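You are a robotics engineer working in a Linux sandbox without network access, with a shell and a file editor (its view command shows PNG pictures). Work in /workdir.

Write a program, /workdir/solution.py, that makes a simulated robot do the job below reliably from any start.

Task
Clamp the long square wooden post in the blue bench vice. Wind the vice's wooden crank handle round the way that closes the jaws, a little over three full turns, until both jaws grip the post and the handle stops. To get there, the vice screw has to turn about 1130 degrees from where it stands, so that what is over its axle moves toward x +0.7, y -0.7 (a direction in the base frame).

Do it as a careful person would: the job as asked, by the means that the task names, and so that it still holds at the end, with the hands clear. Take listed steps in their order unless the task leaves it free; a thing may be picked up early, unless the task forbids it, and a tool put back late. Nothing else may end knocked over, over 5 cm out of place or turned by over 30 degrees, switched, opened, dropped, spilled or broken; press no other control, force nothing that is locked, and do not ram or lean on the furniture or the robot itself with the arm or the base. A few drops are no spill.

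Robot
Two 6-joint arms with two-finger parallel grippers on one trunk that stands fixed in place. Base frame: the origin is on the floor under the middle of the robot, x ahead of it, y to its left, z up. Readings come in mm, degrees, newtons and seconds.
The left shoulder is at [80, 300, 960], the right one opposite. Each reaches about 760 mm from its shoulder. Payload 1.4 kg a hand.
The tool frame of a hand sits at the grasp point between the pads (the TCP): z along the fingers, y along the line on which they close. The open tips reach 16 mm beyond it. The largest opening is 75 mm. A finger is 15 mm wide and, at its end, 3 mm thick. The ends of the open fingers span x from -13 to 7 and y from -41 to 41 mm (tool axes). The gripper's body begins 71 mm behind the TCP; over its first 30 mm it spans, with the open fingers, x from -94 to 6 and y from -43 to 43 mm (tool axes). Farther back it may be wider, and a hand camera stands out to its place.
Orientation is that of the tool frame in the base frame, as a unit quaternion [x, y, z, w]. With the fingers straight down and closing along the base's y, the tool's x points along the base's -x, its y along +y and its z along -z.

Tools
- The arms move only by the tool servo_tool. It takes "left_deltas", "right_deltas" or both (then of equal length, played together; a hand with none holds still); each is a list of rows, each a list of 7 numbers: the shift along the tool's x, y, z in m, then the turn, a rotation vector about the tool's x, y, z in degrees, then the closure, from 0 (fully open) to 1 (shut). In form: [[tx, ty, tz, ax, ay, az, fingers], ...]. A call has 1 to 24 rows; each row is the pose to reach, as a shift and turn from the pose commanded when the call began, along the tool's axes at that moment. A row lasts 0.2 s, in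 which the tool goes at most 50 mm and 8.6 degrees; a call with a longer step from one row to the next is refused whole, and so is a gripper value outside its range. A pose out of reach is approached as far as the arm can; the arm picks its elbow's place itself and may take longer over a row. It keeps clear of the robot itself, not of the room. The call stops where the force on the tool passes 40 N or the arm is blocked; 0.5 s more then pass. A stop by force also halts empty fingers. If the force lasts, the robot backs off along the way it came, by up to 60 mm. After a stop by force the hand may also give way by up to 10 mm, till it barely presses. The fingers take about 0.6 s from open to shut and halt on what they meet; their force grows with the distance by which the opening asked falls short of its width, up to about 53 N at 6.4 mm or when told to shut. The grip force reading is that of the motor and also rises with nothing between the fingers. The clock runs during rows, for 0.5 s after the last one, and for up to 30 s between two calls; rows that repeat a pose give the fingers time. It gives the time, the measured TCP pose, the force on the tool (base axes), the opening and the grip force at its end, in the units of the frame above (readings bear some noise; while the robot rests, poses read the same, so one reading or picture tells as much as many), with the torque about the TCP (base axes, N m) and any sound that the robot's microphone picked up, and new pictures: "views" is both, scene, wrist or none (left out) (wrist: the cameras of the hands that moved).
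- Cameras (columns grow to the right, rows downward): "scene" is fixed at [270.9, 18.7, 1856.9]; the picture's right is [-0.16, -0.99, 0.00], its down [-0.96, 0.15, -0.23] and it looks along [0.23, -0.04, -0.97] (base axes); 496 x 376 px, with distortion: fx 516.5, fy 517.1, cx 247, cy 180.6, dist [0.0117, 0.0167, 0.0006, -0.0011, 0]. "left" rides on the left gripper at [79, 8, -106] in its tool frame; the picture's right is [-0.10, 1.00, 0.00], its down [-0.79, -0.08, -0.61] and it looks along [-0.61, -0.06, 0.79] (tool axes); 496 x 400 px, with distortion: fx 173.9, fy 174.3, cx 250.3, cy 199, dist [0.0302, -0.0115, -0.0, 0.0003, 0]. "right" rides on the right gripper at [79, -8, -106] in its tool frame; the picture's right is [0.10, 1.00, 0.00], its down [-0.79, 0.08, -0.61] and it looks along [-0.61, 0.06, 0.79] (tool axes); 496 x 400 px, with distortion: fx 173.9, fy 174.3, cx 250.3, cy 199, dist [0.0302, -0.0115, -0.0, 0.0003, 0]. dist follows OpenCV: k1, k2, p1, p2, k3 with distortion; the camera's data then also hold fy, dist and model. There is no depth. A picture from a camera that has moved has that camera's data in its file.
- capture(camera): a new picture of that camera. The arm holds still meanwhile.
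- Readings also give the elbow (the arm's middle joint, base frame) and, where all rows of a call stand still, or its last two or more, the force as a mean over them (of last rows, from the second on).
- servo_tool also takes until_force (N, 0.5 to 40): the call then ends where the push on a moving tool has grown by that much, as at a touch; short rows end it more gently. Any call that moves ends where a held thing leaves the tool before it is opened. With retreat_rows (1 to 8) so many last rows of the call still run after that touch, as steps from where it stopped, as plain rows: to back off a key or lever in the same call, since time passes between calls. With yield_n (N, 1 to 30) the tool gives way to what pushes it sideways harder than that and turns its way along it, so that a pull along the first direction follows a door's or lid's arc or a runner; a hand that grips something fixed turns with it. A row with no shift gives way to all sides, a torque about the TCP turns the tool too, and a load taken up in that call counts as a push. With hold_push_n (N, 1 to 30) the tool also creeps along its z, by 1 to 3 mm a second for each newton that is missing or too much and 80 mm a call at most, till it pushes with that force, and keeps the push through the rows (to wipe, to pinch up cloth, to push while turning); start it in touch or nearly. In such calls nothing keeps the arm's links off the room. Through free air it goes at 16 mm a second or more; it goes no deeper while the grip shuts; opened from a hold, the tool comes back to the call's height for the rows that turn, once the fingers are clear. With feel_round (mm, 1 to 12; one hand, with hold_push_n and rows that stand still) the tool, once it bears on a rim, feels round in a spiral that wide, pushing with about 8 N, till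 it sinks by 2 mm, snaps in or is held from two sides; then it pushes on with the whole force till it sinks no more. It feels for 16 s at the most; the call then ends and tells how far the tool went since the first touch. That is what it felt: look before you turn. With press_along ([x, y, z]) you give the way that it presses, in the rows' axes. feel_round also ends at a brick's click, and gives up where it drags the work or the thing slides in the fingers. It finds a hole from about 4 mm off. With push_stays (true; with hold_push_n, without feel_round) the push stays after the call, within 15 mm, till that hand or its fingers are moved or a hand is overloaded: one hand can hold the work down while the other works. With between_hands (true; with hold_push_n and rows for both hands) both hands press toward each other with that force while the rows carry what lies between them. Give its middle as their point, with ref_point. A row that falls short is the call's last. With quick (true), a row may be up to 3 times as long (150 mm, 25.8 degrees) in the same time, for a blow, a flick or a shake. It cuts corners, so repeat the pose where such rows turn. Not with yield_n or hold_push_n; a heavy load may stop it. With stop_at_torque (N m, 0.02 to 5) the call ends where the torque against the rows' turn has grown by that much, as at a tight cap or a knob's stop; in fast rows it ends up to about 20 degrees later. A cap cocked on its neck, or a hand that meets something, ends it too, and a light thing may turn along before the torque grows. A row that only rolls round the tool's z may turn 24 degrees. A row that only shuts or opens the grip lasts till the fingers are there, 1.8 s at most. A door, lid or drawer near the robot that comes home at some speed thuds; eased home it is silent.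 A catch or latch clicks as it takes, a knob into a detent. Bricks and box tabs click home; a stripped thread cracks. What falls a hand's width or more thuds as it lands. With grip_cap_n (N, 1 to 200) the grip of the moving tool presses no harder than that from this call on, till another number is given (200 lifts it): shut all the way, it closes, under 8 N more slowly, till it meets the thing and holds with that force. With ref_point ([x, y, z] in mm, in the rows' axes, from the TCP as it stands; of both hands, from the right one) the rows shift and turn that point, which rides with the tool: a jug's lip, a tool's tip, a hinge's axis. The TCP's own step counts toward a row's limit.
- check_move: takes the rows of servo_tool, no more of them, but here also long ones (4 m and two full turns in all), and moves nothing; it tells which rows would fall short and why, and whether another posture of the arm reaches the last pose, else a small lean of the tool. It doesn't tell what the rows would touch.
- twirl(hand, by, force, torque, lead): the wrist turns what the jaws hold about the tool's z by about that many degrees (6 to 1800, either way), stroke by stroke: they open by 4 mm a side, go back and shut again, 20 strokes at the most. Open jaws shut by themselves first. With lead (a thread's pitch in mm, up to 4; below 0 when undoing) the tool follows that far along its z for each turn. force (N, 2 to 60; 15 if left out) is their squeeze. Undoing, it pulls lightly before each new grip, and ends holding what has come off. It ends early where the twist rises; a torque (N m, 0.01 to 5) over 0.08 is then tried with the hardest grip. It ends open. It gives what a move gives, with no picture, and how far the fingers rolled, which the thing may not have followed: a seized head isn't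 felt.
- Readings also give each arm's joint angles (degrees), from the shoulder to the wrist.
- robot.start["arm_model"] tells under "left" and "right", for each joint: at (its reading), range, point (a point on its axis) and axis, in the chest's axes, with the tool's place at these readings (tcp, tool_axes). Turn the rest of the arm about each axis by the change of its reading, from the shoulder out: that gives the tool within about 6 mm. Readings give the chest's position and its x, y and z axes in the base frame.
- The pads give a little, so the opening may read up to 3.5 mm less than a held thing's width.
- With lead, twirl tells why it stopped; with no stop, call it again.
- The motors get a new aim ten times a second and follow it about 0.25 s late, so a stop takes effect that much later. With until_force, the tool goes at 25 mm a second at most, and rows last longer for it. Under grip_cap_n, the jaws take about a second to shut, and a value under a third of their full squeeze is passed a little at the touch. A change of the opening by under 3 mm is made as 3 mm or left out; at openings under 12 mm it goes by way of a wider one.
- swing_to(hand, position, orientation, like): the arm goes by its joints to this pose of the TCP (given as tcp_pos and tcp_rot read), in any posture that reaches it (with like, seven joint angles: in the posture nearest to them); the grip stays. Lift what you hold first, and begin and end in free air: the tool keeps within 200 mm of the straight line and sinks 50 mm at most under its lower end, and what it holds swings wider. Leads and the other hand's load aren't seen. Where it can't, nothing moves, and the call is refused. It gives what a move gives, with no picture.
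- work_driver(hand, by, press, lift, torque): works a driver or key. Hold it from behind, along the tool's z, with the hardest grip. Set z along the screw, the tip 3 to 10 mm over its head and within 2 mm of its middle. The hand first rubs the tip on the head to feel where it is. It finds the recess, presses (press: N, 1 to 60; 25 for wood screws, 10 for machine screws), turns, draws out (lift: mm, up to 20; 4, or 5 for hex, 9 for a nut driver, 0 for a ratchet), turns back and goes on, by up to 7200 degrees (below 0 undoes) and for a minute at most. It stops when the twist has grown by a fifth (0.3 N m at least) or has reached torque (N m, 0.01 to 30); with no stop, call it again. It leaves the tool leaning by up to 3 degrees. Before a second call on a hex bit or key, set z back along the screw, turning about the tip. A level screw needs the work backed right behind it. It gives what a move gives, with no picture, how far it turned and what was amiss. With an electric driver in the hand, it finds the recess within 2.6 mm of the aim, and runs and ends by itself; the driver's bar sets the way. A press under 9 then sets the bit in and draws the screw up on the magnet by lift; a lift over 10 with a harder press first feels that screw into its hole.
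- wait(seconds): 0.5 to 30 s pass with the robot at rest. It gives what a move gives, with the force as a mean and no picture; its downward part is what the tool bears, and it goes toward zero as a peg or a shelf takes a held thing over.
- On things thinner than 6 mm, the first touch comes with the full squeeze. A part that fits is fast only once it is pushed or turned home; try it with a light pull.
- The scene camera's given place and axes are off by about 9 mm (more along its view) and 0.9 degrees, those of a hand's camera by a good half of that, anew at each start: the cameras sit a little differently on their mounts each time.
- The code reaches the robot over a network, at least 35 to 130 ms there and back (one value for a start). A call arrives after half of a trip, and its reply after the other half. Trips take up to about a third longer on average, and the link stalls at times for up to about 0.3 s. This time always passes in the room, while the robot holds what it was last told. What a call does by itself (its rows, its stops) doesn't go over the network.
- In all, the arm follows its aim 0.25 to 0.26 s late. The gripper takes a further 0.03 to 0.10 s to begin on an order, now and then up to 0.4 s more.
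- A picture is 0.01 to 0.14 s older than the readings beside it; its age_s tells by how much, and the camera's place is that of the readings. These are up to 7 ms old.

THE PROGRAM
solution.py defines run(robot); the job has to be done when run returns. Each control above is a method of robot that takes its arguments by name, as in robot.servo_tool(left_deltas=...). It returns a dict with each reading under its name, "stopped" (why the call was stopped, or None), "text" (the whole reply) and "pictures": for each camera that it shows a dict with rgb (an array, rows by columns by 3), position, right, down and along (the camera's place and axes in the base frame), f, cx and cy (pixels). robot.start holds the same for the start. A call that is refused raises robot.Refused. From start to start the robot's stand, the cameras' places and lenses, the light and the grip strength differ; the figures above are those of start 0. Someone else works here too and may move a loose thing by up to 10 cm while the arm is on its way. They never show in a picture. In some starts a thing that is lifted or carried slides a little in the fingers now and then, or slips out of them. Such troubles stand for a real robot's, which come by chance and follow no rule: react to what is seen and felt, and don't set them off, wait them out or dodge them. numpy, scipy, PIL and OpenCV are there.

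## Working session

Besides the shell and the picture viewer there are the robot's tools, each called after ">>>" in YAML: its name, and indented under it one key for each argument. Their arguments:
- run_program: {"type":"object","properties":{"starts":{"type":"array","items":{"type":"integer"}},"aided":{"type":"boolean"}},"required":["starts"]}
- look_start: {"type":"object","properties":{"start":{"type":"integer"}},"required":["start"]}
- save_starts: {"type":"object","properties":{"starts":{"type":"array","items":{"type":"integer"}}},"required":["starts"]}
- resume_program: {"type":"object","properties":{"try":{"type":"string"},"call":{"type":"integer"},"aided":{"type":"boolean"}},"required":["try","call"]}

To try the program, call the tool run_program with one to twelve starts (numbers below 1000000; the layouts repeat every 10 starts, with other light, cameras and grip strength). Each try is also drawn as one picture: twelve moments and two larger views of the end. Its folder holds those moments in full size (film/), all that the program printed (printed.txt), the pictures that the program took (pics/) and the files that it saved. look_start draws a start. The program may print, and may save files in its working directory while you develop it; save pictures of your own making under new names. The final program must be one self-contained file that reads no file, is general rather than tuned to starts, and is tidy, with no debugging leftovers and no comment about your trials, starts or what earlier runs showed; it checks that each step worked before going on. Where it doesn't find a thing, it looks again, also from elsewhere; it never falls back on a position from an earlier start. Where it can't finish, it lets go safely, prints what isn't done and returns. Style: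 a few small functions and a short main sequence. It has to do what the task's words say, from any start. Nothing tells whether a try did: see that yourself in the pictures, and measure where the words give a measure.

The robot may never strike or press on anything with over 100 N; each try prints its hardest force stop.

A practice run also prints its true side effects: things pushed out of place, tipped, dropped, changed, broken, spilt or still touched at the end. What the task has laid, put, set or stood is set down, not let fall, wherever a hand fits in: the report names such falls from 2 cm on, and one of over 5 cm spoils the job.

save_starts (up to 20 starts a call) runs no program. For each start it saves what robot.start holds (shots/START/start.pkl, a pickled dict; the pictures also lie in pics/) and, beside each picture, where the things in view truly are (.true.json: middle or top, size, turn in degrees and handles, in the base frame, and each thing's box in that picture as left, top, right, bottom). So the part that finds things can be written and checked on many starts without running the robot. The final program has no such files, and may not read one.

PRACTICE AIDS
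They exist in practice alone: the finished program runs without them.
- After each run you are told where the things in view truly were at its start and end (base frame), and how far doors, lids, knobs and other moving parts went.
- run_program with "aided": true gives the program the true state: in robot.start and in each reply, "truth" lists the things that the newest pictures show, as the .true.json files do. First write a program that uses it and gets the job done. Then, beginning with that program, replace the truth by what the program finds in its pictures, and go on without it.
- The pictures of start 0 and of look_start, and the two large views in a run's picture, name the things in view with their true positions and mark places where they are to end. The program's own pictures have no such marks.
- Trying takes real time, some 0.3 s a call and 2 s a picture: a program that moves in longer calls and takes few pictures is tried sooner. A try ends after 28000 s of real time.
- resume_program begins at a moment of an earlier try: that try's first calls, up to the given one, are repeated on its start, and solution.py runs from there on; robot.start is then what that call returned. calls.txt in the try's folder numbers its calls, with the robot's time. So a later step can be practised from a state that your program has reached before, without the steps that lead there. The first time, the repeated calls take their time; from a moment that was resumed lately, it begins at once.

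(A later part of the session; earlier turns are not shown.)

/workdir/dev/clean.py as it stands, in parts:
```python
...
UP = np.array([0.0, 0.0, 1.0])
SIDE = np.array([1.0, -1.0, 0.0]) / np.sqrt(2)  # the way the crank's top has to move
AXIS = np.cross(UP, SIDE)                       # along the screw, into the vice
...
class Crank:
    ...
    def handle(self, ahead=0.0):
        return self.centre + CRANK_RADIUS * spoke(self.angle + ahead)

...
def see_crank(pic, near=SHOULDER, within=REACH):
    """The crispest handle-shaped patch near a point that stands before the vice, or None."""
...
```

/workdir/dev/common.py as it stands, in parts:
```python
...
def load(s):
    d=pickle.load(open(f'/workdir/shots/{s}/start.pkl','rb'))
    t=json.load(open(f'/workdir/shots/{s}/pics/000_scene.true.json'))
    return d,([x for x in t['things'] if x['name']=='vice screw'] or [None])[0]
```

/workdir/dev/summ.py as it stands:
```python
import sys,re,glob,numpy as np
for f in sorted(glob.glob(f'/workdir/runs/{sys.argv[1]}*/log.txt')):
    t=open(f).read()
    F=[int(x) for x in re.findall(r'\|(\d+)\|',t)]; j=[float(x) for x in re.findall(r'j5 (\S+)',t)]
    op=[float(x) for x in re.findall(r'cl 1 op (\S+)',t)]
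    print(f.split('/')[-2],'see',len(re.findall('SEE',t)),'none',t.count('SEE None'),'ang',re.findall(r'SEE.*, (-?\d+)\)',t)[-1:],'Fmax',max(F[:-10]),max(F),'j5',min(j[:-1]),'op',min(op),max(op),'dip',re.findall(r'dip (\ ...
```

View /workdir/shots/70032/pics/000_scene.png

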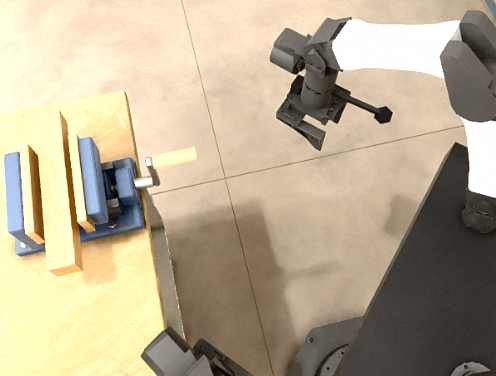

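>>> run_program:
  starts: [70032,70036,70031,5013,5001]

```text
start 70032: the program ran to its end; ended at 180 s after 116 calls; force stops 0; side effects: none; picture: runs/017_start70032/film.png
truly, at the start (base frame, mm): vice screw middle [605.0, -32.0, 971.0], turned to 0.0 degrees (shut 0.0, open 3060.0); lock bench first top drawer middle [319.0, 616.0, 718.0], slid to 0.0 (shut 0.0, open 368.0); vice jaw middle [696.0, 59.0, 970.0], slid to 0.0 (shut 0.0, open 68.0)
truly, at the end (base frame, mm): vice screw middle [633.0, -60.0, 948.0], turned to 1140.2 degrees (shut 0.0, open 3060.0); vice jaw middle [714.0, 77.0, 970.0], slid to 25.3 (shut 0.0, open 68.0); offcut middle [744.0, 108.0, 972.0], turned 135.0 degrees; lock bench first top drawer middle [319.0, 616.0, 718.0], slid to 0.0 (shut 0.0, open 368.0)
truly, parts that move: vice screw turns from 0 (shut) to 3060 (open) degrees: 0 at the start, 0 to 1140.2 on the way, 1140.2 at the end; lock bench first top drawer slides from 0 (shut) to 368 (open) mm: 0 at the start, 0 to 0 on the way, 0 at the end; vice jaw slides from 0 (shut) to 68 (open) mm: 0 at the start, 0 to 25.3 on the way, 25.3 at the end; sample door thumb turn turns from 0 (shut) to 90 (open) degrees: 0 at the start, 0 to 0 on the way, 0 at the end
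The post is clamped: the handle stopped after 1144 degrees.

start 70036: the program ran to its end; ended at 182 s after 115 calls; force stops 0; side effects: none; picture: runs/017_start70036/film.png
truly, at the start (base frame, mm): vice screw middle [640.0, 4.0, 971.0], turned to 0.0 degrees (shut 0.0, open 3060.0); lock bench first top drawer middle [355.0, 652.0, 718.0], slid to 0.0 (shut 0.0, open 368.0)
truly, at the end (base frame, mm): vice screw middle [669.0, -25.0, 947.0], turned to 1141.5 degrees (shut 0.0, open 3060.0); vice jaw middle [749.0, 113.0, 970.0], slid to 25.4 (shut 0.0, open 68.0); offcut middle [780.0, 143.0, 972.0], turned 135.0 degrees; lock bench first top drawer middle [355.0, 652.0, 718.0], slid to 0.0 (shut 0.0, open 368.0)
truly, parts that move: vice screw turns from 0 (shut) to 3060 (open) degrees: 0 at the start, 0 to 1141.5 on the way, 1141.5 at the end; lock bench first top drawer slides from 0 (shut) to 368 (open) mm: 0 at the start, 0 to 0 on the way, 0 at the end; vice jaw slides from 0 (shut) to 68 (open) mm: 0 at the start, 0 to 25.4 on the way, 25.4 at the end; sample door thumb turn turns from 0 (shut) to 90 (open) degrees: 0 at the start, 0 to 0 on the way, 0 at the end
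The post is clamped: the handle stopped after 1139 degrees.

start 70031: the program ran to its end; ended at 177 s after 114 calls; force stops 0; side effects: none; picture: runs/017_start70031/film.png
truly, at the start (base frame, mm): vice screw middle [569.0, 4.0, 971.0], turned to 0.0 degrees (shut 0.0, open 3060.0); vice jaw middle [660.0, 95.0, 970.0], slid to 0.0 (shut 0.0, open 68.0); offcut middle [701.0, 135.0, 972.0], turned 135.0 degrees; lock bench first top drawer middle [284.0, 652.0, 718.0], slid to 0.0 (shut 0.0, open 368.0)
truly, at the end (base frame, mm): vice screw middle [598.0, -25.0, 948.0], turned to 1140.6 degrees (shut 0.0, open 3060.0); vice jaw middle [678.0, 113.0, 970.0], slid to 25.3 (shut 0.0, open 68.0); offcut middle [709.0, 143.0, 972.0], turned 135.0 degrees; lock bench first top drawer middle [284.0, 652.0, 718.0], slid to 0.0 (shut 0.0, open 368.0)
truly, parts that move: vice screw turns from 0 (shut) to 3060 (open) degrees: 0 at the start, 0 to 1140.6 on the way, 1140.6 at the end; vice jaw slides from 0 (shut) to 68 (open) mm: 0 at the start, 0 to 25.3 on the way, 25.3 at the end; lock bench first top drawer slides from 0 (shut) to 368 (open) mm: 0 at the start, 0 to 0 on the way, 0 at the end; sample door thumb turn turns from 0 (shut) to 90 (open) degrees: 0 at the start, 0 to 0 on the way, 0 at the end
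The post is clamped: the handle stopped after 1136 degrees.

start 5013: the program ran to its end; ended at 170 s after 116 calls; force stops 0; side effects: none; picture: runs/017_start5013/film.png
truly, at the start (base frame, mm): vice screw middle [640.0, 4.0, 971.0], turned to 0.0 degrees (shut 0.0, open 3060.0); lock bench first top drawer middle [355.0, 652.0, 718.0], slid to 0.0 (shut 0.0, open 368.0)
truly, at the end (base frame, mm): vice screw middle [668.0, -25.0, 949.0], turned to 1139.4 degrees (shut 0.0, open 3060.0); vice jaw middle [749.0, 113.0, 970.0], slid to 25.3 (shut 0.0, open 68.0); offcut middle [780.0, 143.0, 972.0], turned 135.0 degrees; lock bench first top drawer middle [355.0, 652.0, 718.0], slid to 0.0 (shut 0.0, open 368.0)
truly, parts that move: vice screw turns from 0 (shut) to 3060 (open) degrees: 0 at the start, 0 to 1139.4 on the way, 1139.4 at the end; lock bench first top drawer slides from 0 (shut) to 368 (open) mm: 0 at the start, 0 to 0 on the way, 0 at the end; vice jaw slides from 0 (shut) to 68 (open) mm: 0 at the start, 0 to 25.3 on the way, 25.3 at the end; sample door thumb turn turns from 0 (shut) to 90 (open) degrees: 0 at the start, 0 to 0 on the way, 0 at the end
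The post is clamped: the handle stopped after 1142 degrees.

start 5001: the program ran to its end; ended at 169 s after 112 calls; force stops 0; side effects: none; picture: runs/017_start5001/film.png
truly, at the start (base frame, mm): vice screw middle [569.0, 4.0, 971.0], turned to 0.0 degrees (shut 0.0, open 3060.0); vice jaw middle [660.0, 95.0, 970.0], slid to 0.0 (shut 0.0, open 68.0); offcut middle [701.0, 135.0, 972.0], turned 135.0 degrees; lock bench first top drawer middle [284.0, 652.0, 718.0], slid to 0.0 (shut 0.0, open 368.0)
truly, at the end (base frame, mm): vice screw middle [598.0, -25.0, 948.0], turned to 1140.7 degrees (shut 0.0, open 3060.0); vice jaw middle [678.0, 113.0, 970.0], slid to 25.3 (shut 0.0, open 68.0); offcut middle [709.0, 143.0, 972.0], turned 135.0 degrees; lock bench first top drawer middle [284.0, 652.0, 718.0], slid to 0.0 (shut 0.0, open 368.0)
truly, parts that move: vice screw turns from 0 (shut) to 3060 (open) degrees: 0 at the start, 0 to 1140.7 on the way, 1140.7 at the end; vice jaw slides from 0 (shut) to 68 (open) mm: 0 at the start, 0 to 25.3 on the way, 25.3 at the end; lock bench first top drawer slides from 0 (shut) to 368 (open) mm: 0 at the start, 0 to 0 on the way, 0 at the end; sample door thumb turn turns from 0 (shut) to 90 (open) degrees: 0 at the start, 0 to 0 on the way, 0 at the end
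The post is clamped: the handle stopped after 1136 degrees.
```

```bash
cd /workdir && python3 dev/summ.py 017; for f in runs/017*/log.txt; do grep SEE $f | sed 's/SEE (array(//' | tr '\n' ' '; echo; done; nproc
cat > dev/stress.py <<'E'
import sys,glob,pickle,time; sys.path.insert(0,'dev')
import numpy as np,cv2
from multiprocessing import Pool
from clean import *
cv2.setNumThreads(1)
B=np.array([AXIS,SIDE,UP])
def aug(rgb,gain,cast,blur,noise,seed):
    x=(rgb/255.)**2.2*gain*np.array([cast,1,1/cast])
    if blur: x=cv2.GaussianBlur(x,(0,0),blur)
    x=np.clip(x,0,1)**(1/2.2)*255+np.random.default_rng(seed).normal(0,noise,rgb.shape)
    return np.clip(x,0,255).astype(np.uint8)
A={'base':(1,1,0,0),'dark':(.4,1,0,2),'bright':(2.2,1,0,0),'warm':(1,1.3,0,0),'cool':(1,.77,0,0),'blur':(1,1,1.0,0),'noise':(1,1,0,7),'darkcool':(.45,.8,.6,4)}
def one(f):
    L=[(p,a) for p,a in pickle.load(open(f,'rb')) if a][:3]
    out={}
    ref=[see_crank(p,*a) for p,a in L]
    for k,v in A.items():
        o=[]
        for (p,a),r in zip(L,ref):
            c=see_crank({**p,'rgb':aug(p['rgb'],*v,1)},*a)
            o.append(None if c is None or r is None else np.r_[B@(c.handle()-r.handle()),c.angle-r.angle])
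        out[k]=o
    return f,out,L[0][0]['rgb'].mean(axis=(0,1))
if __name__=='__main__':
    fs=sorted(glob.glob('runs/009*/seen.pkl')+glob.glob('runs/014*/seen.pkl')+glob.glob('runs/017*/seen.pkl'))
    R=Pool(4).map(one,fs)
    print('mean rgb range',np.min([r[2] for r in R],0).round(),np.max([r[2] for r in R],0).round())
    for k in A:
        for i in range(3):
            v=[r[1][k][i] for r in R]; ok=np.array([x for x in v if x is not None])
            print(k,i,'none',len(v)-len(ok),'of',len(v),'max dev',np.abs(ok).max(0).round(),[r[0][5:-9] for r in R if r[1][k][i] is None])
E
time python3 dev/stress.py
```

```text
017_start5001 see 4 none 0 ang ['6'] Fmax 16 25 j5 -84.3 op 23.4 24.6 dip ['0'] TTTTTTT tttttts le stopped after 1136 degrees.
017_start5013 see 4 none 0 ang ['2'] Fmax 11 18 j5 -68.1 op 23.2 24.5 dip ['0'] TTTTTTT tttttts le stopped after 1142 degrees.
017_start70031 see 4 none 0 ang ['8'] Fmax 13 27 j5 -80.7 op 23.4 25.9 dip ['0'] TTTTTTT tttttts le stopped after 1136 degrees.
017_start70032 see 5 none 1 ang ['-2'] Fmax 10 22 j5 -75.8 op 23.4 24.8 dip ['0'] TTTTTTT tttttts le stopped after 1144 degrees.
017_start70036 see 4 none 0 ang ['2'] Fmax 15 24 j5 -75.2 op 23.2 25.6 dip ['0'] TTTTTTT tttttts le stopped after 1139 degrees.
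[373., 409., 956.]), 28) [ 377.,  399., 1003.]), 10) [ 378.,  397., 1005.]), 10) [ 378.,  398., 1004.]), 6) 
[470., 461., 982.]), 16) [ 421.,  438., 1018.]), 4) [ 429.,  438., 1021.]), 2) [ 425.,  439., 1017.]), 2) 
[389., 360., 976.]), 12) [374., 400., 996.]), 8) [ 377.,  402., 1005.]), 6) [ 377.,  399., 1005.]), 8) 
SEE None [419., 462., 997.]), 4) [402., 455., 996.]), 2) [391., 454., 993.]), 2) [392., 452., 995.]), -2) 
[451., 467., 934.]), -28) [431., 459., 975.]), 0) [436., 458., 980.]), 4) [433., 456., 980.]), 2) 
2
mean rgb range [94. 89. 78.] [152. 140. 126.]
base 0 none 0 of 25 max dev [8. 0. 5. 6.] []
base 1 none 0 of 25 max dev [5. 0. 3. 4.] []
base 2 none 0 of 25 max dev [4. 0. 4. 4.] []
dark 0 none 0 of 25 max dev [9. 1. 6. 4.] []
dark 1 none 0 of 25 max dev [7. 1. 4. 6.] []
dark 2 none 0 of 25 max dev [7. 1. 6. 4.] []
bright 0 none 0 of 25 max dev [21.  1. 13.  4.] []
bright 1 none 0 of 25 max dev [11.  0.  7.  4.] []
bright 2 none 0 of 25 max dev [10.  1.  7.  4.] []
warm 0 none 0 of 25 max dev [21.  3. 20.  6.] []
warm 1 none 0 of 25 max dev [21.  1. 14.  4.] []
warm 2 none 0 of 25 max dev [9. 1. 8. 4.] []
cool 0 none 0 of 25 max dev [8. 1. 5. 4.] []
cool 1 none 0 of 25 max dev [7. 1. 6. 4.] []
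cool 2 none 0 of 25 max dev [6. 0. 4. 4.] []
blur 0 none 0 of 25 max dev [15.  2.  8.  6.] []
blur 1 none 0 of 25 max dev [10.  1.  7.  4.] []
blur 2 none 0 of 25 max dev [14.  1.  9.  4.] []
noise 0 none 0 of 25 max dev [10.  2. 12.  4.] []
noise 1 none 0 of 25 max dev [9. 1. 6. 6.] []
noise 2 none 0 of 25 max dev [15.  1. 10.  6.] []
darkcool 0 none 0 of 25 max dev [15.  2. 10.  4.] []
darkcool 1 none 0 of 25 max dev [7. 1. 5. 6.] []
darkcool 2 none 0 of 25 max dev [7. 1. 5. 8.] []
real	7m7.238s
user	13m41.370s
sys	0m2.437s
```

```bash
cd /workdir && cp dev/clean.py solution.py && (python3 -m pyflakes solution.py 2>&1 | head -3); awk 'length>100' solution.py; grep -n -E "open\(|pickle|truth|imread|start [0-9]" solution.py; wc -l solution.py; sed -n 1,142p solution.py; echo ...; sed -n '238,$p' solution.py
```

```text
python3.13: No module named pyflakes
380 solution.py
"""Clamp the post in the bench vice by winding its crank with the right hand.

The hand points along the screw, grips the handle from its end and rolls with the
crank, taking a new grip every half turn, until the handle stops.
Units are mm, degrees and newtons. Crank angles count from straight up.
"""
import cv2
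import numpy as np
from scipy.optimize import least_squares
from scipy.spatial.transform import Rotation as Rot

UP = np.array([0.0, 0.0, 1.0])
SIDE = np.array([1.0, -1.0, 0.0]) / np.sqrt(2)  # the way the crank's top has to move
AXIS = np.cross(UP, SIDE)                       # along the screw, into the vice
TURN, TURN_SHORT, TURN_OVER = 1130, 45, 300     # where the stop is due, and the leeway
RETRIES = 8                                     # new grips after a slip or an early stop

HANDLE_WIDTH, HANDLE_LENGTH, CRANK_RADIUS = 24, 75, 70
BEARING_DEPTH = 85                              # from the handle's middle to the vice's front

LEVEL = Rot.from_matrix(np.column_stack([-UP, -SIDE, AXIS]))  # camera under the hand
SEAT = np.array([-10.0, 0.0, 2.0])              # the handle's middle in the tool frame
FINGERTIPS = np.array([[6.0, -39.0, 15.0], [6.0, 39.0, 15.0]])
SHOULDER, REACH = np.array([80.0, -300.0, 960.0]), 800
WRIST, WRIST_SWEEP = 4, 35                      # the pitch joint, and the room a turn needs
WRIST_PER_DIP, MOST_DIP = 1.8, 8                # room won by a degree's dip of the fingers
ROLL_RANGE = 100                                # the wrist's roll either way from LEVEL
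OPEN, SHUT = 0.0, 1.0


class Unfinished(Exception):
    """The job cannot be carried on."""


def spoke(angle):
    """Unit vector(s) from the screw toward a handle at this crank angle."""
    angle = np.radians(angle)[..., None]
    return np.cos(angle) * UP + np.sin(angle) * SIDE


RING = spoke(np.arange(0, 360, 15))


class Crank:
    """The handle's circle, as the arm's readings place it, and the angle reached."""

    def __init__(self, handle, angle):
        self.centre = handle - CRANK_RADIUS * spoke(angle)
        self.angle = self.first_angle = angle

    def handle(self, ahead=0.0):
        return self.centre + CRANK_RADIUS * spoke(self.angle + ahead)

    def grip_roll(self):
        """The wrist roll, within its range, at which the fingers close across the crank arm."""
        return (self.angle + ROLL_RANGE) % 180 - ROLL_RANGE

    def update_angle(self, point):
        offset = point - self.centre
        self.angle += np.degrees(np.arctan2(offset @ spoke(self.angle + 90),
                                            offset @ spoke(self.angle)))

    def update_centre(self, point):
        outward = spoke(self.angle)
        self.centre = self.centre + (point - self.handle()) @ outward * outward


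class Arm:
    """The right arm: the pose last commanded (aim) and what was last read."""

    def __init__(self, robot):
        self.robot, self.closure, self.roll, self.dip = robot, OPEN, 0.0, 0.0
        self.read(robot.start)
        self.aim = self.tcp, self.rot

    def read(self, reply):
        self.tcp = np.array(reply["right_tcp_pos"])
        self.rot = Rot.from_quat(reply["right_tcp_rot"])
        self.seat = self.tcp + self.rot.apply(SEAT)
        self.force = np.linalg.norm(reply["right_ft_force"])
        self.wrist = reply["right_joint angles"][WRIST]
        self.opening = reply["right_opening"]
        self.holding = -5 < self.opening - HANDLE_WIDTH < 12

    def send(self, tcp, rot, **options):
        """Command a straight move of the tool: "arrived", "stopped" or "out of reach"."""
        shift = self.aim[1].inv().apply(tcp - self.aim[0])
        turn = (self.aim[1].inv() * rot).as_rotvec(degrees=True)
        count = min(24, 1 + int(max(np.linalg.norm(shift) / 12, np.linalg.norm(turn) / 8)))
        rows = [(np.r_[shift / 1000, turn] * (i + 1) / count).tolist() + [self.closure]
                for i in range(count)]
        reply = self.robot.servo_tool(right_deltas=rows, **options)
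        self.read(reply)
        if reply["stopped"]:
            self.aim = self.tcp, self.rot
            return "stopped"
        if "out of reach" in reply["text"]:
            self.aim = (self.tcp if shift.any() else tcp), self.rot
            return "out of reach"
        self.aim = tcp, rot
        return "arrived"

    def move(self, point, roll, **options):
        """Send the seat to a point, fingers along the screw but dipped if the joints need it."""
        self.roll = roll
        while True:
            rot = LEVEL * Rot.from_euler("YZ", [self.dip, roll], degrees=True)
            outcome = self.send(point - rot.apply(SEAT), rot, **options)
            if outcome != "out of reach" or self.dip >= MOST_DIP:
                return outcome == "arrived"
            self.dip = min(self.dip + 4, MOST_DIP)

    def place(self, point, roll):
        """Move in free air, and make up for what the soft joints fall short by."""
        extra = np.zeros(3)
        for _ in range(4):
            if not self.move(point + extra, roll):
                return False
            miss = point - self.seat
            if np.linalg.norm(miss) < 4:
                break
            extra = np.clip(extra + miss, -20, 20)
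        return np.linalg.norm(miss) < 12

    def grip(self):
        """Shut the fingers; True if the handle is between them."""
        self.closure = SHUT
        self.send(*self.aim)
        return self.holding

    def release(self):
        """Open the fingers; True if they are well clear of the handle."""
        self.closure = OPEN
        self.send(*self.aim)
        return self.opening > 2 * HANDLE_WIDTH

    def spare_wrist(self):
        """Dip the fingers enough for the wrist to stay off its limit all the way round."""
        limit = self.robot.start["arm_model"]["right"]["range"][WRIST][0]
        lacking = WRIST_SWEEP - (self.wrist - limit)
        self.dip = np.clip(self.dip + lacking / WRIST_PER_DIP, 0, MOST_DIP)

...
    fit = least_squares(lambda shift: (project(pic, tips - shift) - seen).ravel(), np.zeros(3))
    if np.linalg.norm(fit.x) > 25 or np.abs(fit.fun).max() > 3:
        return pic
    return {**pic, "position": pic["position"] + fit.x}


def search_views(arm):
    """Pictures to search: the scene camera's, then also the hand's from several places."""
    home = arm.seat
    yield arm.robot.start["pictures"]["scene"]
    for ahead, aside, rise in ((20, 0, 80), (70, -60, 60), (70, 20, 140), (70, -80, 140)):
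        arm.place(home + ahead * AXIS + aside * SIDE + rise * UP, 0)
        yield hand_picture(arm)
        yield arm.robot.capture(camera="scene")["pictures"]["scene"]


def look_closer(arm, crank, distance):
    """See the crank anew from this far before its handle, or give None."""
    for aside, rise in ((0, -0.1), (0.2, 0.05), (-0.2, -0.3)):
        arm.place(crank.handle() + distance * (aside * SIDE + rise * UP - AXIS), 0)
        seen = see_crank(hand_picture(arm), crank.handle(), 0.65 * distance)
        if seen:
            return seen
    return None


def enter(arm, crank):
    """Slide the open fingers gently over the handle from its end."""
    return (arm.place(crank.handle() - 75 * AXIS, crank.grip_roll())
            and arm.move(crank.handle(), crank.grip_roll(), until_force=20))


def take_handle(arm, crank):
    """Pinch along the crank arm to feel where the circle lies, then grip across the arm."""
    roll = crank.grip_roll()
    if not (arm.place(crank.handle(), roll - np.copysign(90, roll)) and arm.grip()):
        return False
    crank.update_centre(arm.seat)
    if not (arm.release() and arm.place(crank.handle(), roll) and arm.grip()):
        return False
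    crank.update_angle(arm.seat)
    return True


def let_go(arm):
    """Open the hand and draw it straight back off the handle."""
    seat = arm.seat
    if not (arm.release() or arm.release()):
        raise Unfinished("the hand does not open")
    arm.move(seat, arm.roll)
    arm.move(seat - 85 * AXIS, arm.roll)
    arm.aim = arm.tcp, arm.rot  # in free air the readings tell the command best


def find_and_take(arm):
    """Find the crank from afar, close in on it by the hand camera and grip its handle."""
    for pic in search_views(arm):
        crank = see_crank(pic)
        for distance in (160, 100, 70):
            crank = crank and look_closer(arm, crank, distance)
        if crank:
            if enter(arm, crank):
                arm.spare_wrist()
                if take_handle(arm, crank):
                    return crank
            let_go(arm)
    raise Unfinished("the crank handle was not found")


def retake(arm, crank):
    """Back off, look where the handle has got to and grip it again."""
    winding_dip = arm.dip
    let_go(arm)
    seen = look_closer(arm, crank, 85)
    if seen:
        crank.update_angle(seen.handle())
    if not enter(arm, crank):
        return False
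    arm.dip = winding_dip
    return take_handle(arm, crank)


def stroke(arm, crank):
    """Carry the handle on as far as the wrist rolls: "turned", "stopped" or "lost".

    The command leads the handle by a bounded step, so the soft arm limits the force.
    A handle that stays behind is pushed a little harder before it counts as stopped.
    """
    upright = 180 * round((crank.angle - arm.roll) / 180)
    push = 0
    while crank.angle - upright < ROLL_RANGE - 15:
        before = crank.angle
        ahead = min(30, upright + ROLL_RANGE - before)
        goal = crank.handle(ahead) + push * spoke(before + 90)
        moved = arm.move(goal, before + ahead - upright)
        crank.update_angle(arm.seat)
        if not (moved and arm.holding):
            return "lost"
        if crank.angle - before < 2:
            push += 10
            if push > 20 or arm.force > 25:
                return "stopped"
    return "turned"


def wind(arm, crank):
    """Wind until the handle stops where the jaws meet the post; gives the angle turned."""
    holding, setbacks = True, 0
    while True:
        outcome = stroke(arm, crank) if holding else "missed"
        turned = crank.angle - crank.first_angle
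        if outcome == "stopped" and turned > TURN - TURN_SHORT:
            return turned
        if turned > TURN + TURN_OVER:
            raise Unfinished(f"the jaws met nothing in {turned:.0f} degrees")
        if outcome == "turned":
            holding = arm.release() and take_handle(arm, crank)
        elif setbacks < RETRIES:
            setbacks += 1
            holding = retake(arm, crank)
        else:
            raise Unfinished(f"the handle was {outcome} after {turned:.0f} degrees")


def withdraw(arm, crank):
    """Leave the handle where it stands and take the hand well clear of it."""
    let_go(arm)
    arm.move(arm.seat - 70 * AXIS + 60 * UP, arm.roll)
    if (crank.handle() - arm.seat) @ AXIS < HANDLE_LENGTH:
        raise Unfinished("the hand is not clear of the handle")


def run(robot):
    arm = Arm(robot)
    try:
        crank = find_and_take(arm)
        try:
            turned = wind(arm, crank)
        finally:
            withdraw(arm, crank)
        print(f"The post is clamped: the handle stopped after {turned:.0f} degrees.")
    except (Unfinished, robot.Refused) as reason:
        print(f"Clamping the post is not finished: {reason}.")
```

>>> run_program:
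  starts: [131400,242511,353622,464733,575844,686955,797066,808177,919288,120399,231404,342507]

```text
start 131400: the program ran to its end; ended at 183 s after 116 calls; force stops 0; side effects: none; picture: runs/018_start131400/film.png
truly, at the start (base frame, mm): vice screw middle [640.0, 4.0, 971.0], turned to 0.0 degrees (shut 0.0, open 3060.0); lock bench first top drawer middle [355.0, 652.0, 718.0], slid to 0.0 (shut 0.0, open 368.0)
truly, at the end (base frame, mm): vice screw middle [668.0, -25.0, 948.0], turned to 1139.9 degrees (shut 0.0, open 3060.0); vice jaw middle [749.0, 113.0, 970.0], slid to 25.3 (shut 0.0, open 68.0); offcut middle [780.0, 143.0, 972.0], turned 135.0 degrees; lock bench first top drawer middle [355.0, 652.0, 718.0], slid to 0.0 (shut 0.0, open 368.0)
truly, parts that move: vice screw turns from 0 (shut) to 3060 (open) degrees: 0 at the start, 0 to 1140.2 on the way, 1139.9 at the end; lock bench first top drawer slides from 0 (shut) to 368 (open) mm: 0 at the start, 0 to 0 on the way, 0 at the end; vice jaw slides from 0 (shut) to 68 (open) mm: 0 at the start, 0 to 25.3 on the way, 25.3 at the end; sample door thumb turn turns from 0 (shut) to 90 (open) degrees: 0 at the start, 0 to 0 on the way, 0 at the end
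The post is clamped: the handle stopped after 1140 degrees.

start 242511: the program ran to its end; ended at 167 s after 113 calls; force stops 0; side effects: none; picture: runs/018_start242511/film.png
truly, at the start (base frame, mm): vice screw middle [569.0, 4.0, 971.0], turned to 0.0 degrees (shut 0.0, open 3060.0); vice jaw middle [660.0, 95.0, 970.0], slid to 0.0 (shut 0.0, open 68.0); offcut middle [701.0, 135.0, 972.0], turned 135.0 degrees; lock bench first top drawer middle [284.0, 652.0, 718.0], slid to 0.0 (shut 0.0, open 368.0)
truly, at the end (base frame, mm): vice screw middle [598.0, -25.0, 948.0], turned to 1140.3 degrees (shut 0.0, open 3060.0); vice jaw middle [678.0, 113.0, 970.0], slid to 25.3 (shut 0.0, open 68.0); offcut middle [709.0, 143.0, 972.0], turned 135.0 degrees; lock bench first top drawer middle [284.0, 652.0, 718.0], slid to 0.0 (shut 0.0, open 368.0)
truly, parts that move: vice screw turns from 0 (shut) to 3060 (open) degrees: 0 at the start, 0 to 1140.3 on the way, 1140.3 at the end; vice jaw slides from 0 (shut) to 68 (open) mm: 0 at the start, 0 to 25.3 on the way, 25.3 at the end; lock bench first top drawer slides from 0 (shut) to 368 (open) mm: 0 at the start, 0 to 0 on the way, 0 at the end; sample door thumb turn turns from 0 (shut) to 90 (open) degrees: 0 at the start, 0 to 0 on the way, 0 at the end
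The post is clamped: the handle stopped after 1136 degrees.

start 353622: the program ran to its end; ended at 176 s after 111 calls; force stops 0; side effects: none; picture: runs/018_start353622/film.png
truly, at the start (base frame, mm): vice screw middle [605.0, -32.0, 971.0], turned to 0.0 degrees (shut 0.0, open 3060.0); lock bench first top drawer middle [319.0, 616.0, 718.0], slid to 0.0 (shut 0.0, open 368.0); vice jaw middle [696.0, 59.0, 970.0], slid to 0.0 (shut 0.0, open 68.0)
truly, at the end (base frame, mm): vice screw middle [633.0, -60.0, 948.0], turned to 1140.9 degrees (shut 0.0, open 3060.0); vice jaw middle [714.0, 77.0, 970.0], slid to 25.3 (shut 0.0, open 68.0); offcut middle [744.0, 108.0, 972.0], turned 135.0 degrees; lock bench first top drawer middle [319.0, 616.0, 718.0], slid to 0.0 (shut 0.0, open 368.0)
truly, parts that move: vice screw turns from 0 (shut) to 3060 (open) degrees: 0 at the start, 0 to 1140.9 on the way, 1140.9 at the end; lock bench first top drawer slides from 0 (shut) to 368 (open) mm: 0 at the start, 0 to 0 on the way, 0 at the end; vice jaw slides from 0 (shut) to 68 (open) mm: 0 at the start, 0 to 25.3 on the way, 25.3 at the end; sample door thumb turn turns from 0 (shut) to 90 (open) degrees: 0 at the start, 0 to 0 on the way, 0 at the end
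The post is clamped: the handle stopped after 1147 degrees.

start 464733: the program ran to its end; ended at 180 s after 120 calls; force stops 0; side effects: none; picture: runs/018_start464733/film.png
truly, at the start (base frame, mm): vice screw middle [640.0, 4.0, 971.0], turned to 0.0 degrees (shut 0.0, open 3060.0); lock bench first top drawer middle [355.0, 652.0, 718.0], slid to 0.0 (shut 0.0, open 368.0)
truly, at the end (base frame, mm): vice screw middle [668.0, -24.0, 949.0], turned to 1139.1 degrees (shut 0.0, open 3060.0); vice jaw middle [749.0, 113.0, 970.0], slid to 25.3 (shut 0.0, open 68.0); offcut middle [780.0, 143.0, 972.0], turned 135.0 degrees; lock bench first top drawer middle [355.0, 652.0, 718.0], slid to 0.0 (shut 0.0, open 368.0)
truly, parts that move: vice screw turns from 0 (shut) to 3060 (open) degrees: 0 at the start, 0 to 1139.2 on the way, 1139.1 at the end; lock bench first top drawer slides from 0 (shut) to 368 (open) mm: 0 at the start, 0 to 0 on the way, 0 at the end; vice jaw slides from 0 (shut) to 68 (open) mm: 0 at the start, 0 to 25.3 on the way, 25.3 at the end; sample door thumb turn turns from 0 (shut) to 90 (open) degrees: 0 at the start, 0 to 0 on the way, 0 at the end
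The post is clamped: the handle stopped after 1142 degrees.

start 575844: the program ran to its end; ended at 172 s after 118 calls; force stops 0; side effects: none; picture: runs/018_start575844/film.png
truly, at the start (base frame, mm): vice screw middle [569.0, 4.0, 971.0], turned to 0.0 degrees (shut 0.0, open 3060.0); vice jaw middle [660.0, 95.0, 970.0], slid to 0.0 (shut 0.0, open 68.0); offcut middle [701.0, 135.0, 972.0], turned 135.0 degrees; lock bench first top drawer middle [284.0, 652.0, 718.0], slid to 0.0 (shut 0.0, open 368.0)
truly, at the end (base frame, mm): vice screw middle [598.0, -25.0, 947.0], turned to 1141.1 degrees (shut 0.0, open 3060.0); vice jaw middle [678.0, 113.0, 970.0], slid to 25.4 (shut 0.0, open 68.0); offcut middle [709.0, 143.0, 972.0], turned 135.0 degrees; lock bench first top drawer middle [284.0, 652.0, 718.0], slid to 0.0 (shut 0.0, open 368.0)
truly, parts that move: vice screw turns from 0 (shut) to 3060 (open) degrees: 0 at the start, 0 to 1141.1 on the way, 1141.1 at the end; vice jaw slides from 0 (shut) to 68 (open) mm: 0 at the start, 0 to 25.4 on the way, 25.4 at the end; lock bench first top drawer slides from 0 (shut) to 368 (open) mm: 0 at the start, 0 to 0 on the way, 0 at the end; sample door thumb turn turns from 0 (shut) to 90 (open) degrees: 0 at the start, 0 to 0 on the way, 0 at the end
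The post is clamped: the handle stopped after 1140 degrees.

start 686955: the program ran to its end; ended at 179 s after 117 calls; force stops 0; side effects: none; picture: runs/018_start686955/film.png
truly, at the start (base frame, mm): vice screw middle [605.0, -32.0, 971.0], turned to 0.0 degrees (shut 0.0, open 3060.0); lock bench first top drawer middle [319.0, 616.0, 718.0], slid to 0.0 (shut 0.0, open 368.0); vice jaw middle [696.0, 59.0, 970.0], slid to 0.0 (shut 0.0, open 68.0)
truly, at the end (base frame, mm): vice screw middle [633.0, -60.0, 948.0], turned to 1140.3 degrees (shut 0.0, open 3060.0); vice jaw middle [714.0, 77.0, 970.0], slid to 25.3 (shut 0.0, open 68.0); offcut middle [744.0, 108.0, 972.0], turned 135.0 degrees; lock bench first top drawer middle [319.0, 616.0, 718.0], slid to 0.0 (shut 0.0, open 368.0)
truly, parts that move: vice screw turns from 0 (shut) to 3060 (open) degrees: 0 at the start, 0 to 1140.3 on the way, 1140.3 at the end; lock bench first top drawer slides from 0 (shut) to 368 (open) mm: 0 at the start, 0 to 0 on the way, 0 at the end; vice jaw slides from 0 (shut) to 68 (open) mm: 0 at the start, 0 to 25.3 on the way, 25.3 at the end; sample door thumb turn turns from 0 (shut) to 90 (open) degrees: 0 at the start, 0 to 0 on the way, 0 at the end
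The post is clamped: the handle stopped after 1144 degrees.

start 797066: the program ran to its end; ended at 176 s after 119 calls; force stops 0; side effects: none; picture: runs/018_start797066/film.png
truly, at the start (base frame, mm): vice screw middle [640.0, 4.0, 971.0], turned to 0.0 degrees (shut 0.0, open 3060.0); lock bench first top drawer middle [355.0, 652.0, 718.0], slid to 0.0 (shut 0.0, open 368.0)
truly, at the end (base frame, mm): vice screw middle [669.0, -25.0, 947.0], turned to 1141.1 degrees (shut 0.0, open 3060.0); vice jaw middle [749.0, 113.0, 970.0], slid to 25.4 (shut 0.0, open 68.0); offcut middle [780.0, 143.0, 972.0], turned 135.0 degrees; lock bench first top drawer middle [355.0, 652.0, 718.0], slid to 0.0 (shut 0.0, open 368.0)
truly, parts that move: vice screw turns from 0 (shut) to 3060 (open) degrees: 0 at the start, 0 to 1141.2 on the way, 1141.1 at the end; lock bench first top drawer slides from 0 (shut) to 368 (open) mm: 0 at the start, 0 to 0 on the way, 0 at the end; vice jaw slides from 0 (shut) to 68 (open) mm: 0 at the start, 0 to 25.4 on the way, 25.4 at the end; sample door thumb turn turns from 0 (shut) to 90 (open) degrees: 0 at the start, 0 to 0 on the way, 0 at the end
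The post is clamped: the handle stopped after 1140 degrees.

start 808177: the program ran to its end; ended at 175 s after 115 calls; force stops 0; side effects: none; picture: runs/018_start808177/film.png
truly, at the start (base frame, mm): vice screw middle [569.0, 4.0, 971.0], turned to 0.0 degrees (shut 0.0, open 3060.0); vice jaw middle [660.0, 95.0, 970.0], slid to 0.0 (shut 0.0, open 68.0); offcut middle [701.0, 135.0, 972.0], turned 135.0 degrees; lock bench first top drawer middle [284.0, 652.0, 718.0], slid to 0.0 (shut 0.0, open 368.0)
truly, at the end (base frame, mm): vice screw middle [598.0, -25.0, 948.0], turned to 1140.0 degrees (shut 0.0, open 3060.0); vice jaw middle [678.0, 113.0, 970.0], slid to 25.3 (shut 0.0, open 68.0); offcut middle [709.0, 143.0, 972.0], turned 135.0 degrees; lock bench first top drawer middle [284.0, 652.0, 718.0], slid to 0.0 (shut 0.0, open 368.0)
truly, parts that move: vice screw turns from 0 (shut) to 3060 (open) degrees: 0 at the start, 0 to 1140.1 on the way, 1140 at the end; vice jaw slides from 0 (shut) to 68 (open) mm: 0 at the start, 0 to 25.3 on the way, 25.3 at the end; lock bench first top drawer slides from 0 (shut) to 368 (open) mm: 0 at the start, 0 to 0 on the way, 0 at the end; sample door thumb turn turns from 0 (shut) to 90 (open) degrees: 0 at the start, 0 to 0 on the way, 0 at the end
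The post is clamped: the handle stopped after 1148 degrees.

start 919288: the program ran to its end; ended at 176 s after 111 calls; force stops 0; side effects: none; picture: runs/018_start919288/film.png
truly, at the start (base frame, mm): vice screw middle [605.0, -32.0, 971.0], turned to 0.0 degrees (shut 0.0, open 3060.0); lock bench first top drawer middle [319.0, 616.0, 718.0], slid to 0.0 (shut 0.0, open 368.0); vice jaw middle [696.0, 59.0, 970.0], slid to 0.0 (shut 0.0, open 68.0)
truly, at the end (base frame, mm): vice screw middle [633.0, -60.0, 948.0], turned to 1140.9 degrees (shut 0.0, open 3060.0); vice jaw middle [714.0, 77.0, 970.0], slid to 25.3 (shut 0.0, open 68.0); offcut middle [744.0, 108.0, 972.0], turned 135.0 degrees; lock bench first top drawer middle [319.0, 616.0, 718.0], slid to 0.0 (shut 0.0, open 368.0)
truly, parts that move: vice screw turns from 0 (shut) to 3060 (open) degrees: 0 at the start, 0 to 1140.9 on the way, 1140.9 at the end; lock bench first top drawer slides from 0 (shut) to 368 (open) mm: 0 at the start, 0 to 0 on the way, 0 at the end; vice jaw slides from 0 (shut) to 68 (open) mm: 0 at the start, 0 to 25.3 on the way, 25.3 at the end; sample door thumb turn turns from 0 (shut) to 90 (open) degrees: 0 at the start, 0 to 0 on the way, 0 at the end
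The post is clamped: the handle stopped after 1143 degrees.

start 120399: the program ran to its end; ended at 186 s after 122 calls; force stops 0; side effects: none; picture: runs/018_start120399/film.png
truly, at the start (base frame, mm): vice screw middle [569.0, 4.0, 971.0], turned to 0.0 degrees (shut 0.0, open 3060.0); vice jaw middle [660.0, 95.0, 970.0], slid to 0.0 (shut 0.0, open 68.0); offcut middle [701.0, 135.0, 972.0], turned 135.0 degrees; lock bench first top drawer middle [284.0, 652.0, 718.0], slid to 0.0 (shut 0.0, open 368.0)
truly, at the end (base frame, mm): vice screw middle [598.0, -25.0, 948.0], turned to 1139.7 degrees (shut 0.0, open 3060.0); vice jaw middle [678.0, 113.0, 970.0], slid to 25.3 (shut 0.0, open 68.0); offcut middle [709.0, 143.0, 972.0], turned 135.0 degrees; lock bench first top drawer middle [284.0, 652.0, 718.0], slid to 0.0 (shut 0.0, open 368.0)
truly, parts that move: vice screw turns from 0 (shut) to 3060 (open) degrees: 0 at the start, 0 to 1139.7 on the way, 1139.7 at the end; vice jaw slides from 0 (shut) to 68 (open) mm: 0 at the start, 0 to 25.3 on the way, 25.3 at the end; lock bench first top drawer slides from 0 (shut) to 368 (open) mm: 0 at the start, 0 to 0 on the way, 0 at the end; sample door thumb turn turns from 0 (shut) to 90 (open) degrees: 0 at the start, 0 to 0 on the way, 0 at the end
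The post is clamped: the handle stopped after 1145 degrees.

start 231404: the program ran to its end; ended at 169 s after 113 calls; force stops 0; side effects: none; picture: runs/018_start231404/film.png
truly, at the start (base frame, mm): vice screw middle [569.0, 4.0, 971.0], turned to 0.0 degrees (shut 0.0, open 3060.0); vice jaw middle [660.0, 95.0, 970.0], slid to 0.0 (shut 0.0, open 68.0); offcut middle [701.0, 135.0, 972.0], turned 135.0 degrees; lock bench first top drawer middle [284.0, 652.0, 718.0], slid to 0.0 (shut 0.0, open 368.0)
truly, at the end (base frame, mm): vice screw middle [598.0, -25.0, 948.0], turned to 1140.5 degrees (shut 0.0, open 3060.0); vice jaw middle [678.0, 113.0, 970.0], slid to 25.3 (shut 0.0, open 68.0); offcut middle [709.0, 143.0, 972.0], turned 135.0 degrees; lock bench first top drawer middle [284.0, 652.0, 718.0], slid to 0.0 (shut 0.0, open 368.0)
truly, parts that move: vice screw turns from 0 (shut) to 3060 (open) degrees: 0 at the start, 0 to 1140.7 on the way, 1140.5 at the end; vice jaw slides from 0 (shut) to 68 (open) mm: 0 at the start, 0 to 25.3 on the way, 25.3 at the end; lock bench first top drawer slides from 0 (shut) to 368 (open) mm: 0 at the start, 0 to 0 on the way, 0 at the end; sample door thumb turn turns from 0 (shut) to 90 (open) degrees: 0 at the start, 0 to 0 on the way, 0 at the end
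The post is clamped: the handle stopped after 1141 degrees.

start 342507: the program ran to its end; ended at 174 s after 116 calls; force stops 0; side effects: none; picture: runs/018_start342507/film.png
truly, at the start (base frame, mm): vice screw middle [569.0, 4.0, 971.0], turned to 0.0 degrees (shut 0.0, open 3060.0); vice jaw middle [660.0, 95.0, 970.0], slid to 0.0 (shut 0.0, open 68.0); offcut middle [701.0, 135.0, 972.0], turned 135.0 degrees; lock bench first top drawer middle [284.0, 652.0, 718.0], slid to 0.0 (shut 0.0, open 368.0)
truly, at the end (base frame, mm): vice screw middle [598.0, -25.0, 948.0], turned to 1139.8 degrees (shut 0.0, open 3060.0); vice jaw middle [678.0, 113.0, 970.0], slid to 25.3 (shut 0.0, open 68.0); offcut middle [709.0, 143.0, 972.0], turned 135.0 degrees; lock bench first top drawer middle [284.0, 652.0, 718.0], slid to 0.0 (shut 0.0, open 368.0)
truly, parts that move: vice screw turns from 0 (shut) to 3060 (open) degrees: 0 at the start, 0 to 1139.8 on the way, 1139.8 at the end; vice jaw slides from 0 (shut) to 68 (open) mm: 0 at the start, 0 to 25.3 on the way, 25.3 at the end; lock bench first top drawer slides from 0 (shut) to 368 (open) mm: 0 at the start, 0 to 0 on the way, 0 at the end; sample door thumb turn turns from 0 (shut) to 90 (open) degrees: 0 at the start, 0 to 0 on the way, 0 at the end
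The post is clamped: the handle stopped after 1148 degrees.
```

```bash
cd /workdir && cmp solution.py dev/clean.py && cmp solution.py runs/018_start342507/solution.py && echo same && cat runs/018*/printed.txt && python3 - <<'E'
import glob
from PIL import Image
fs=sorted(glob.glob('runs/018*/film.png'))
W,H=480,342
m=Image.new('RGB',(4*W,3*H))
for i,f in enumerate(fs):
    m.paste(Image.open(f).convert('RGB').crop((40,600,600,1000)).resize((W,H)),(i%4*W,i//4*H))
m.save('dev/ends_018.png')
E
```

```text
same
The post is clamped: the handle stopped after 1145 degrees.
The post is clamped: the handle stopped after 1140 degrees.
The post is clamped: the handle stopped after 1141 degrees.
The post is clamped: the handle stopped after 1136 degrees.
The post is clamped: the handle stopped after 1148 degrees.
The post is clamped: the handle stopped after 1147 degrees.
The post is clamped: the handle stopped after 1142 degrees.
The post is clamped: the handle stopped after 1140 degrees.
The post is clamped: the handle stopped after 1144 degrees.
The post is clamped: the handle stopped after 1140 degrees.
The post is clamped: the handle stopped after 1148 degrees.
The post is clamped: the handle stopped after 1143 degrees.
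```

View /workdir/dev/ends_018.png

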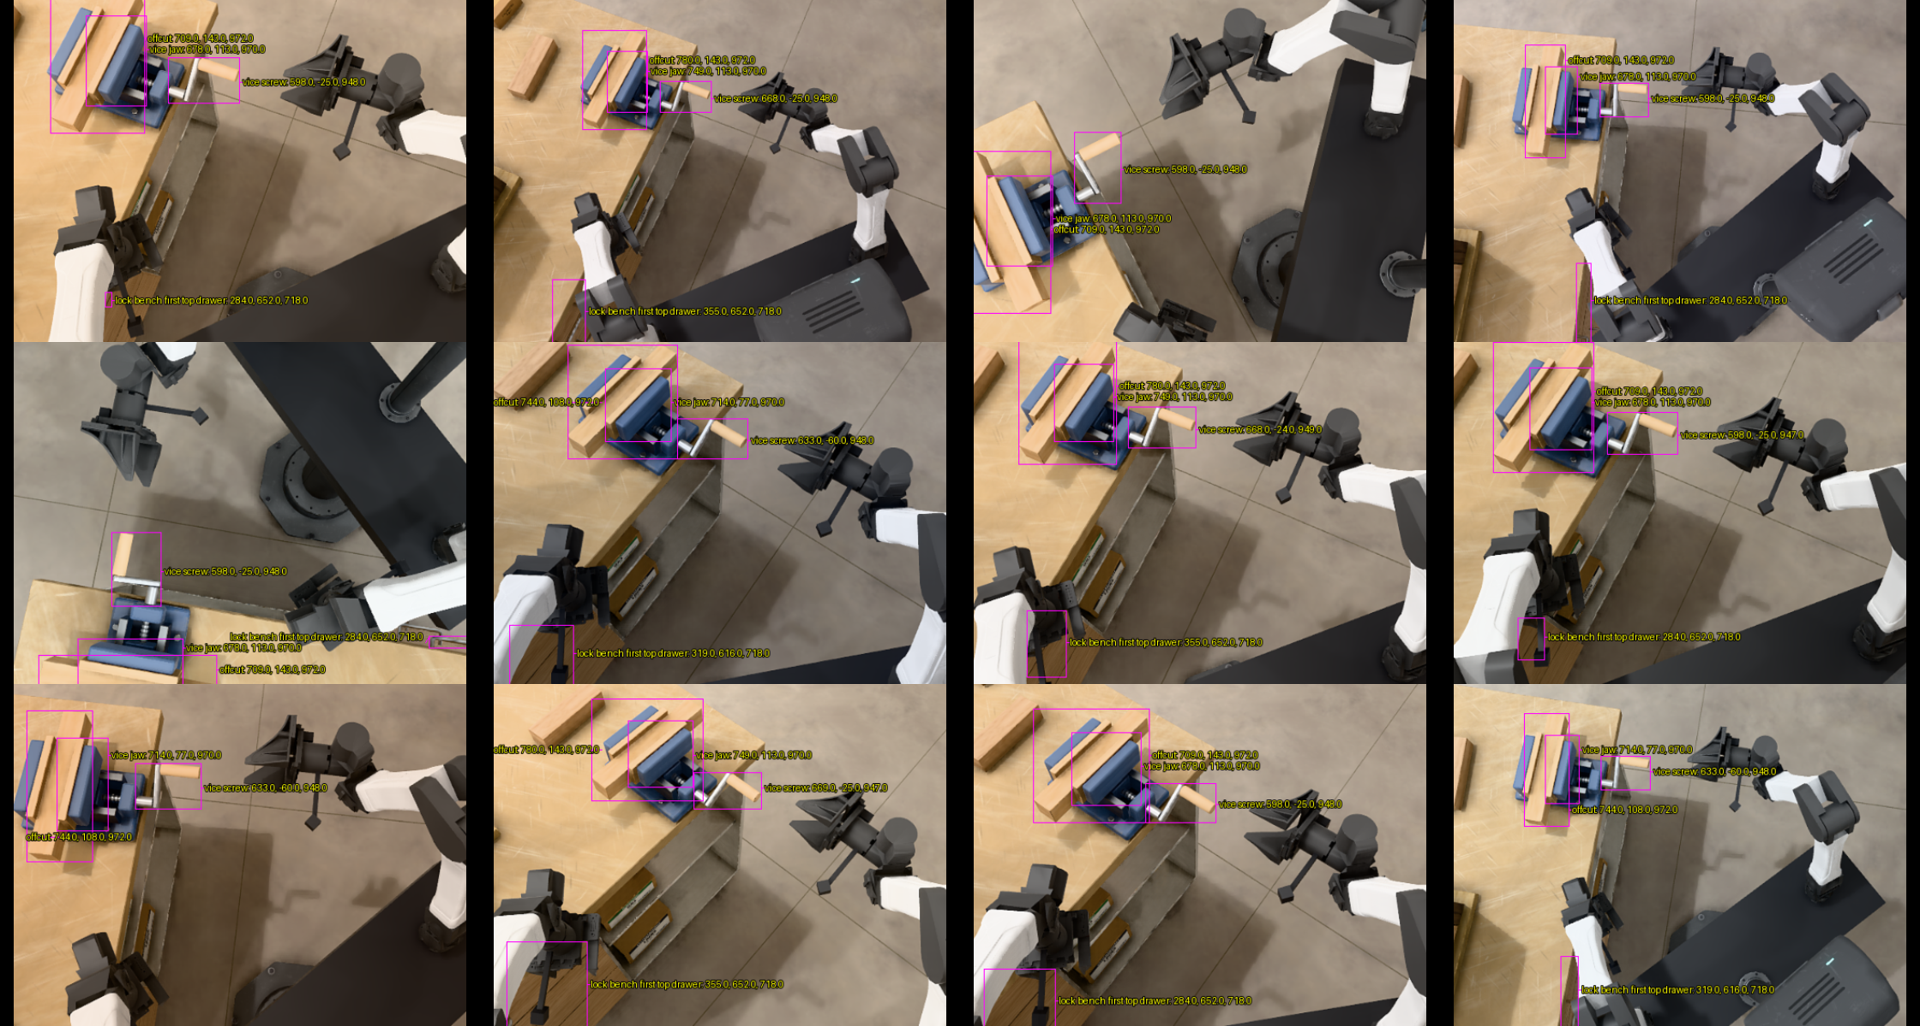

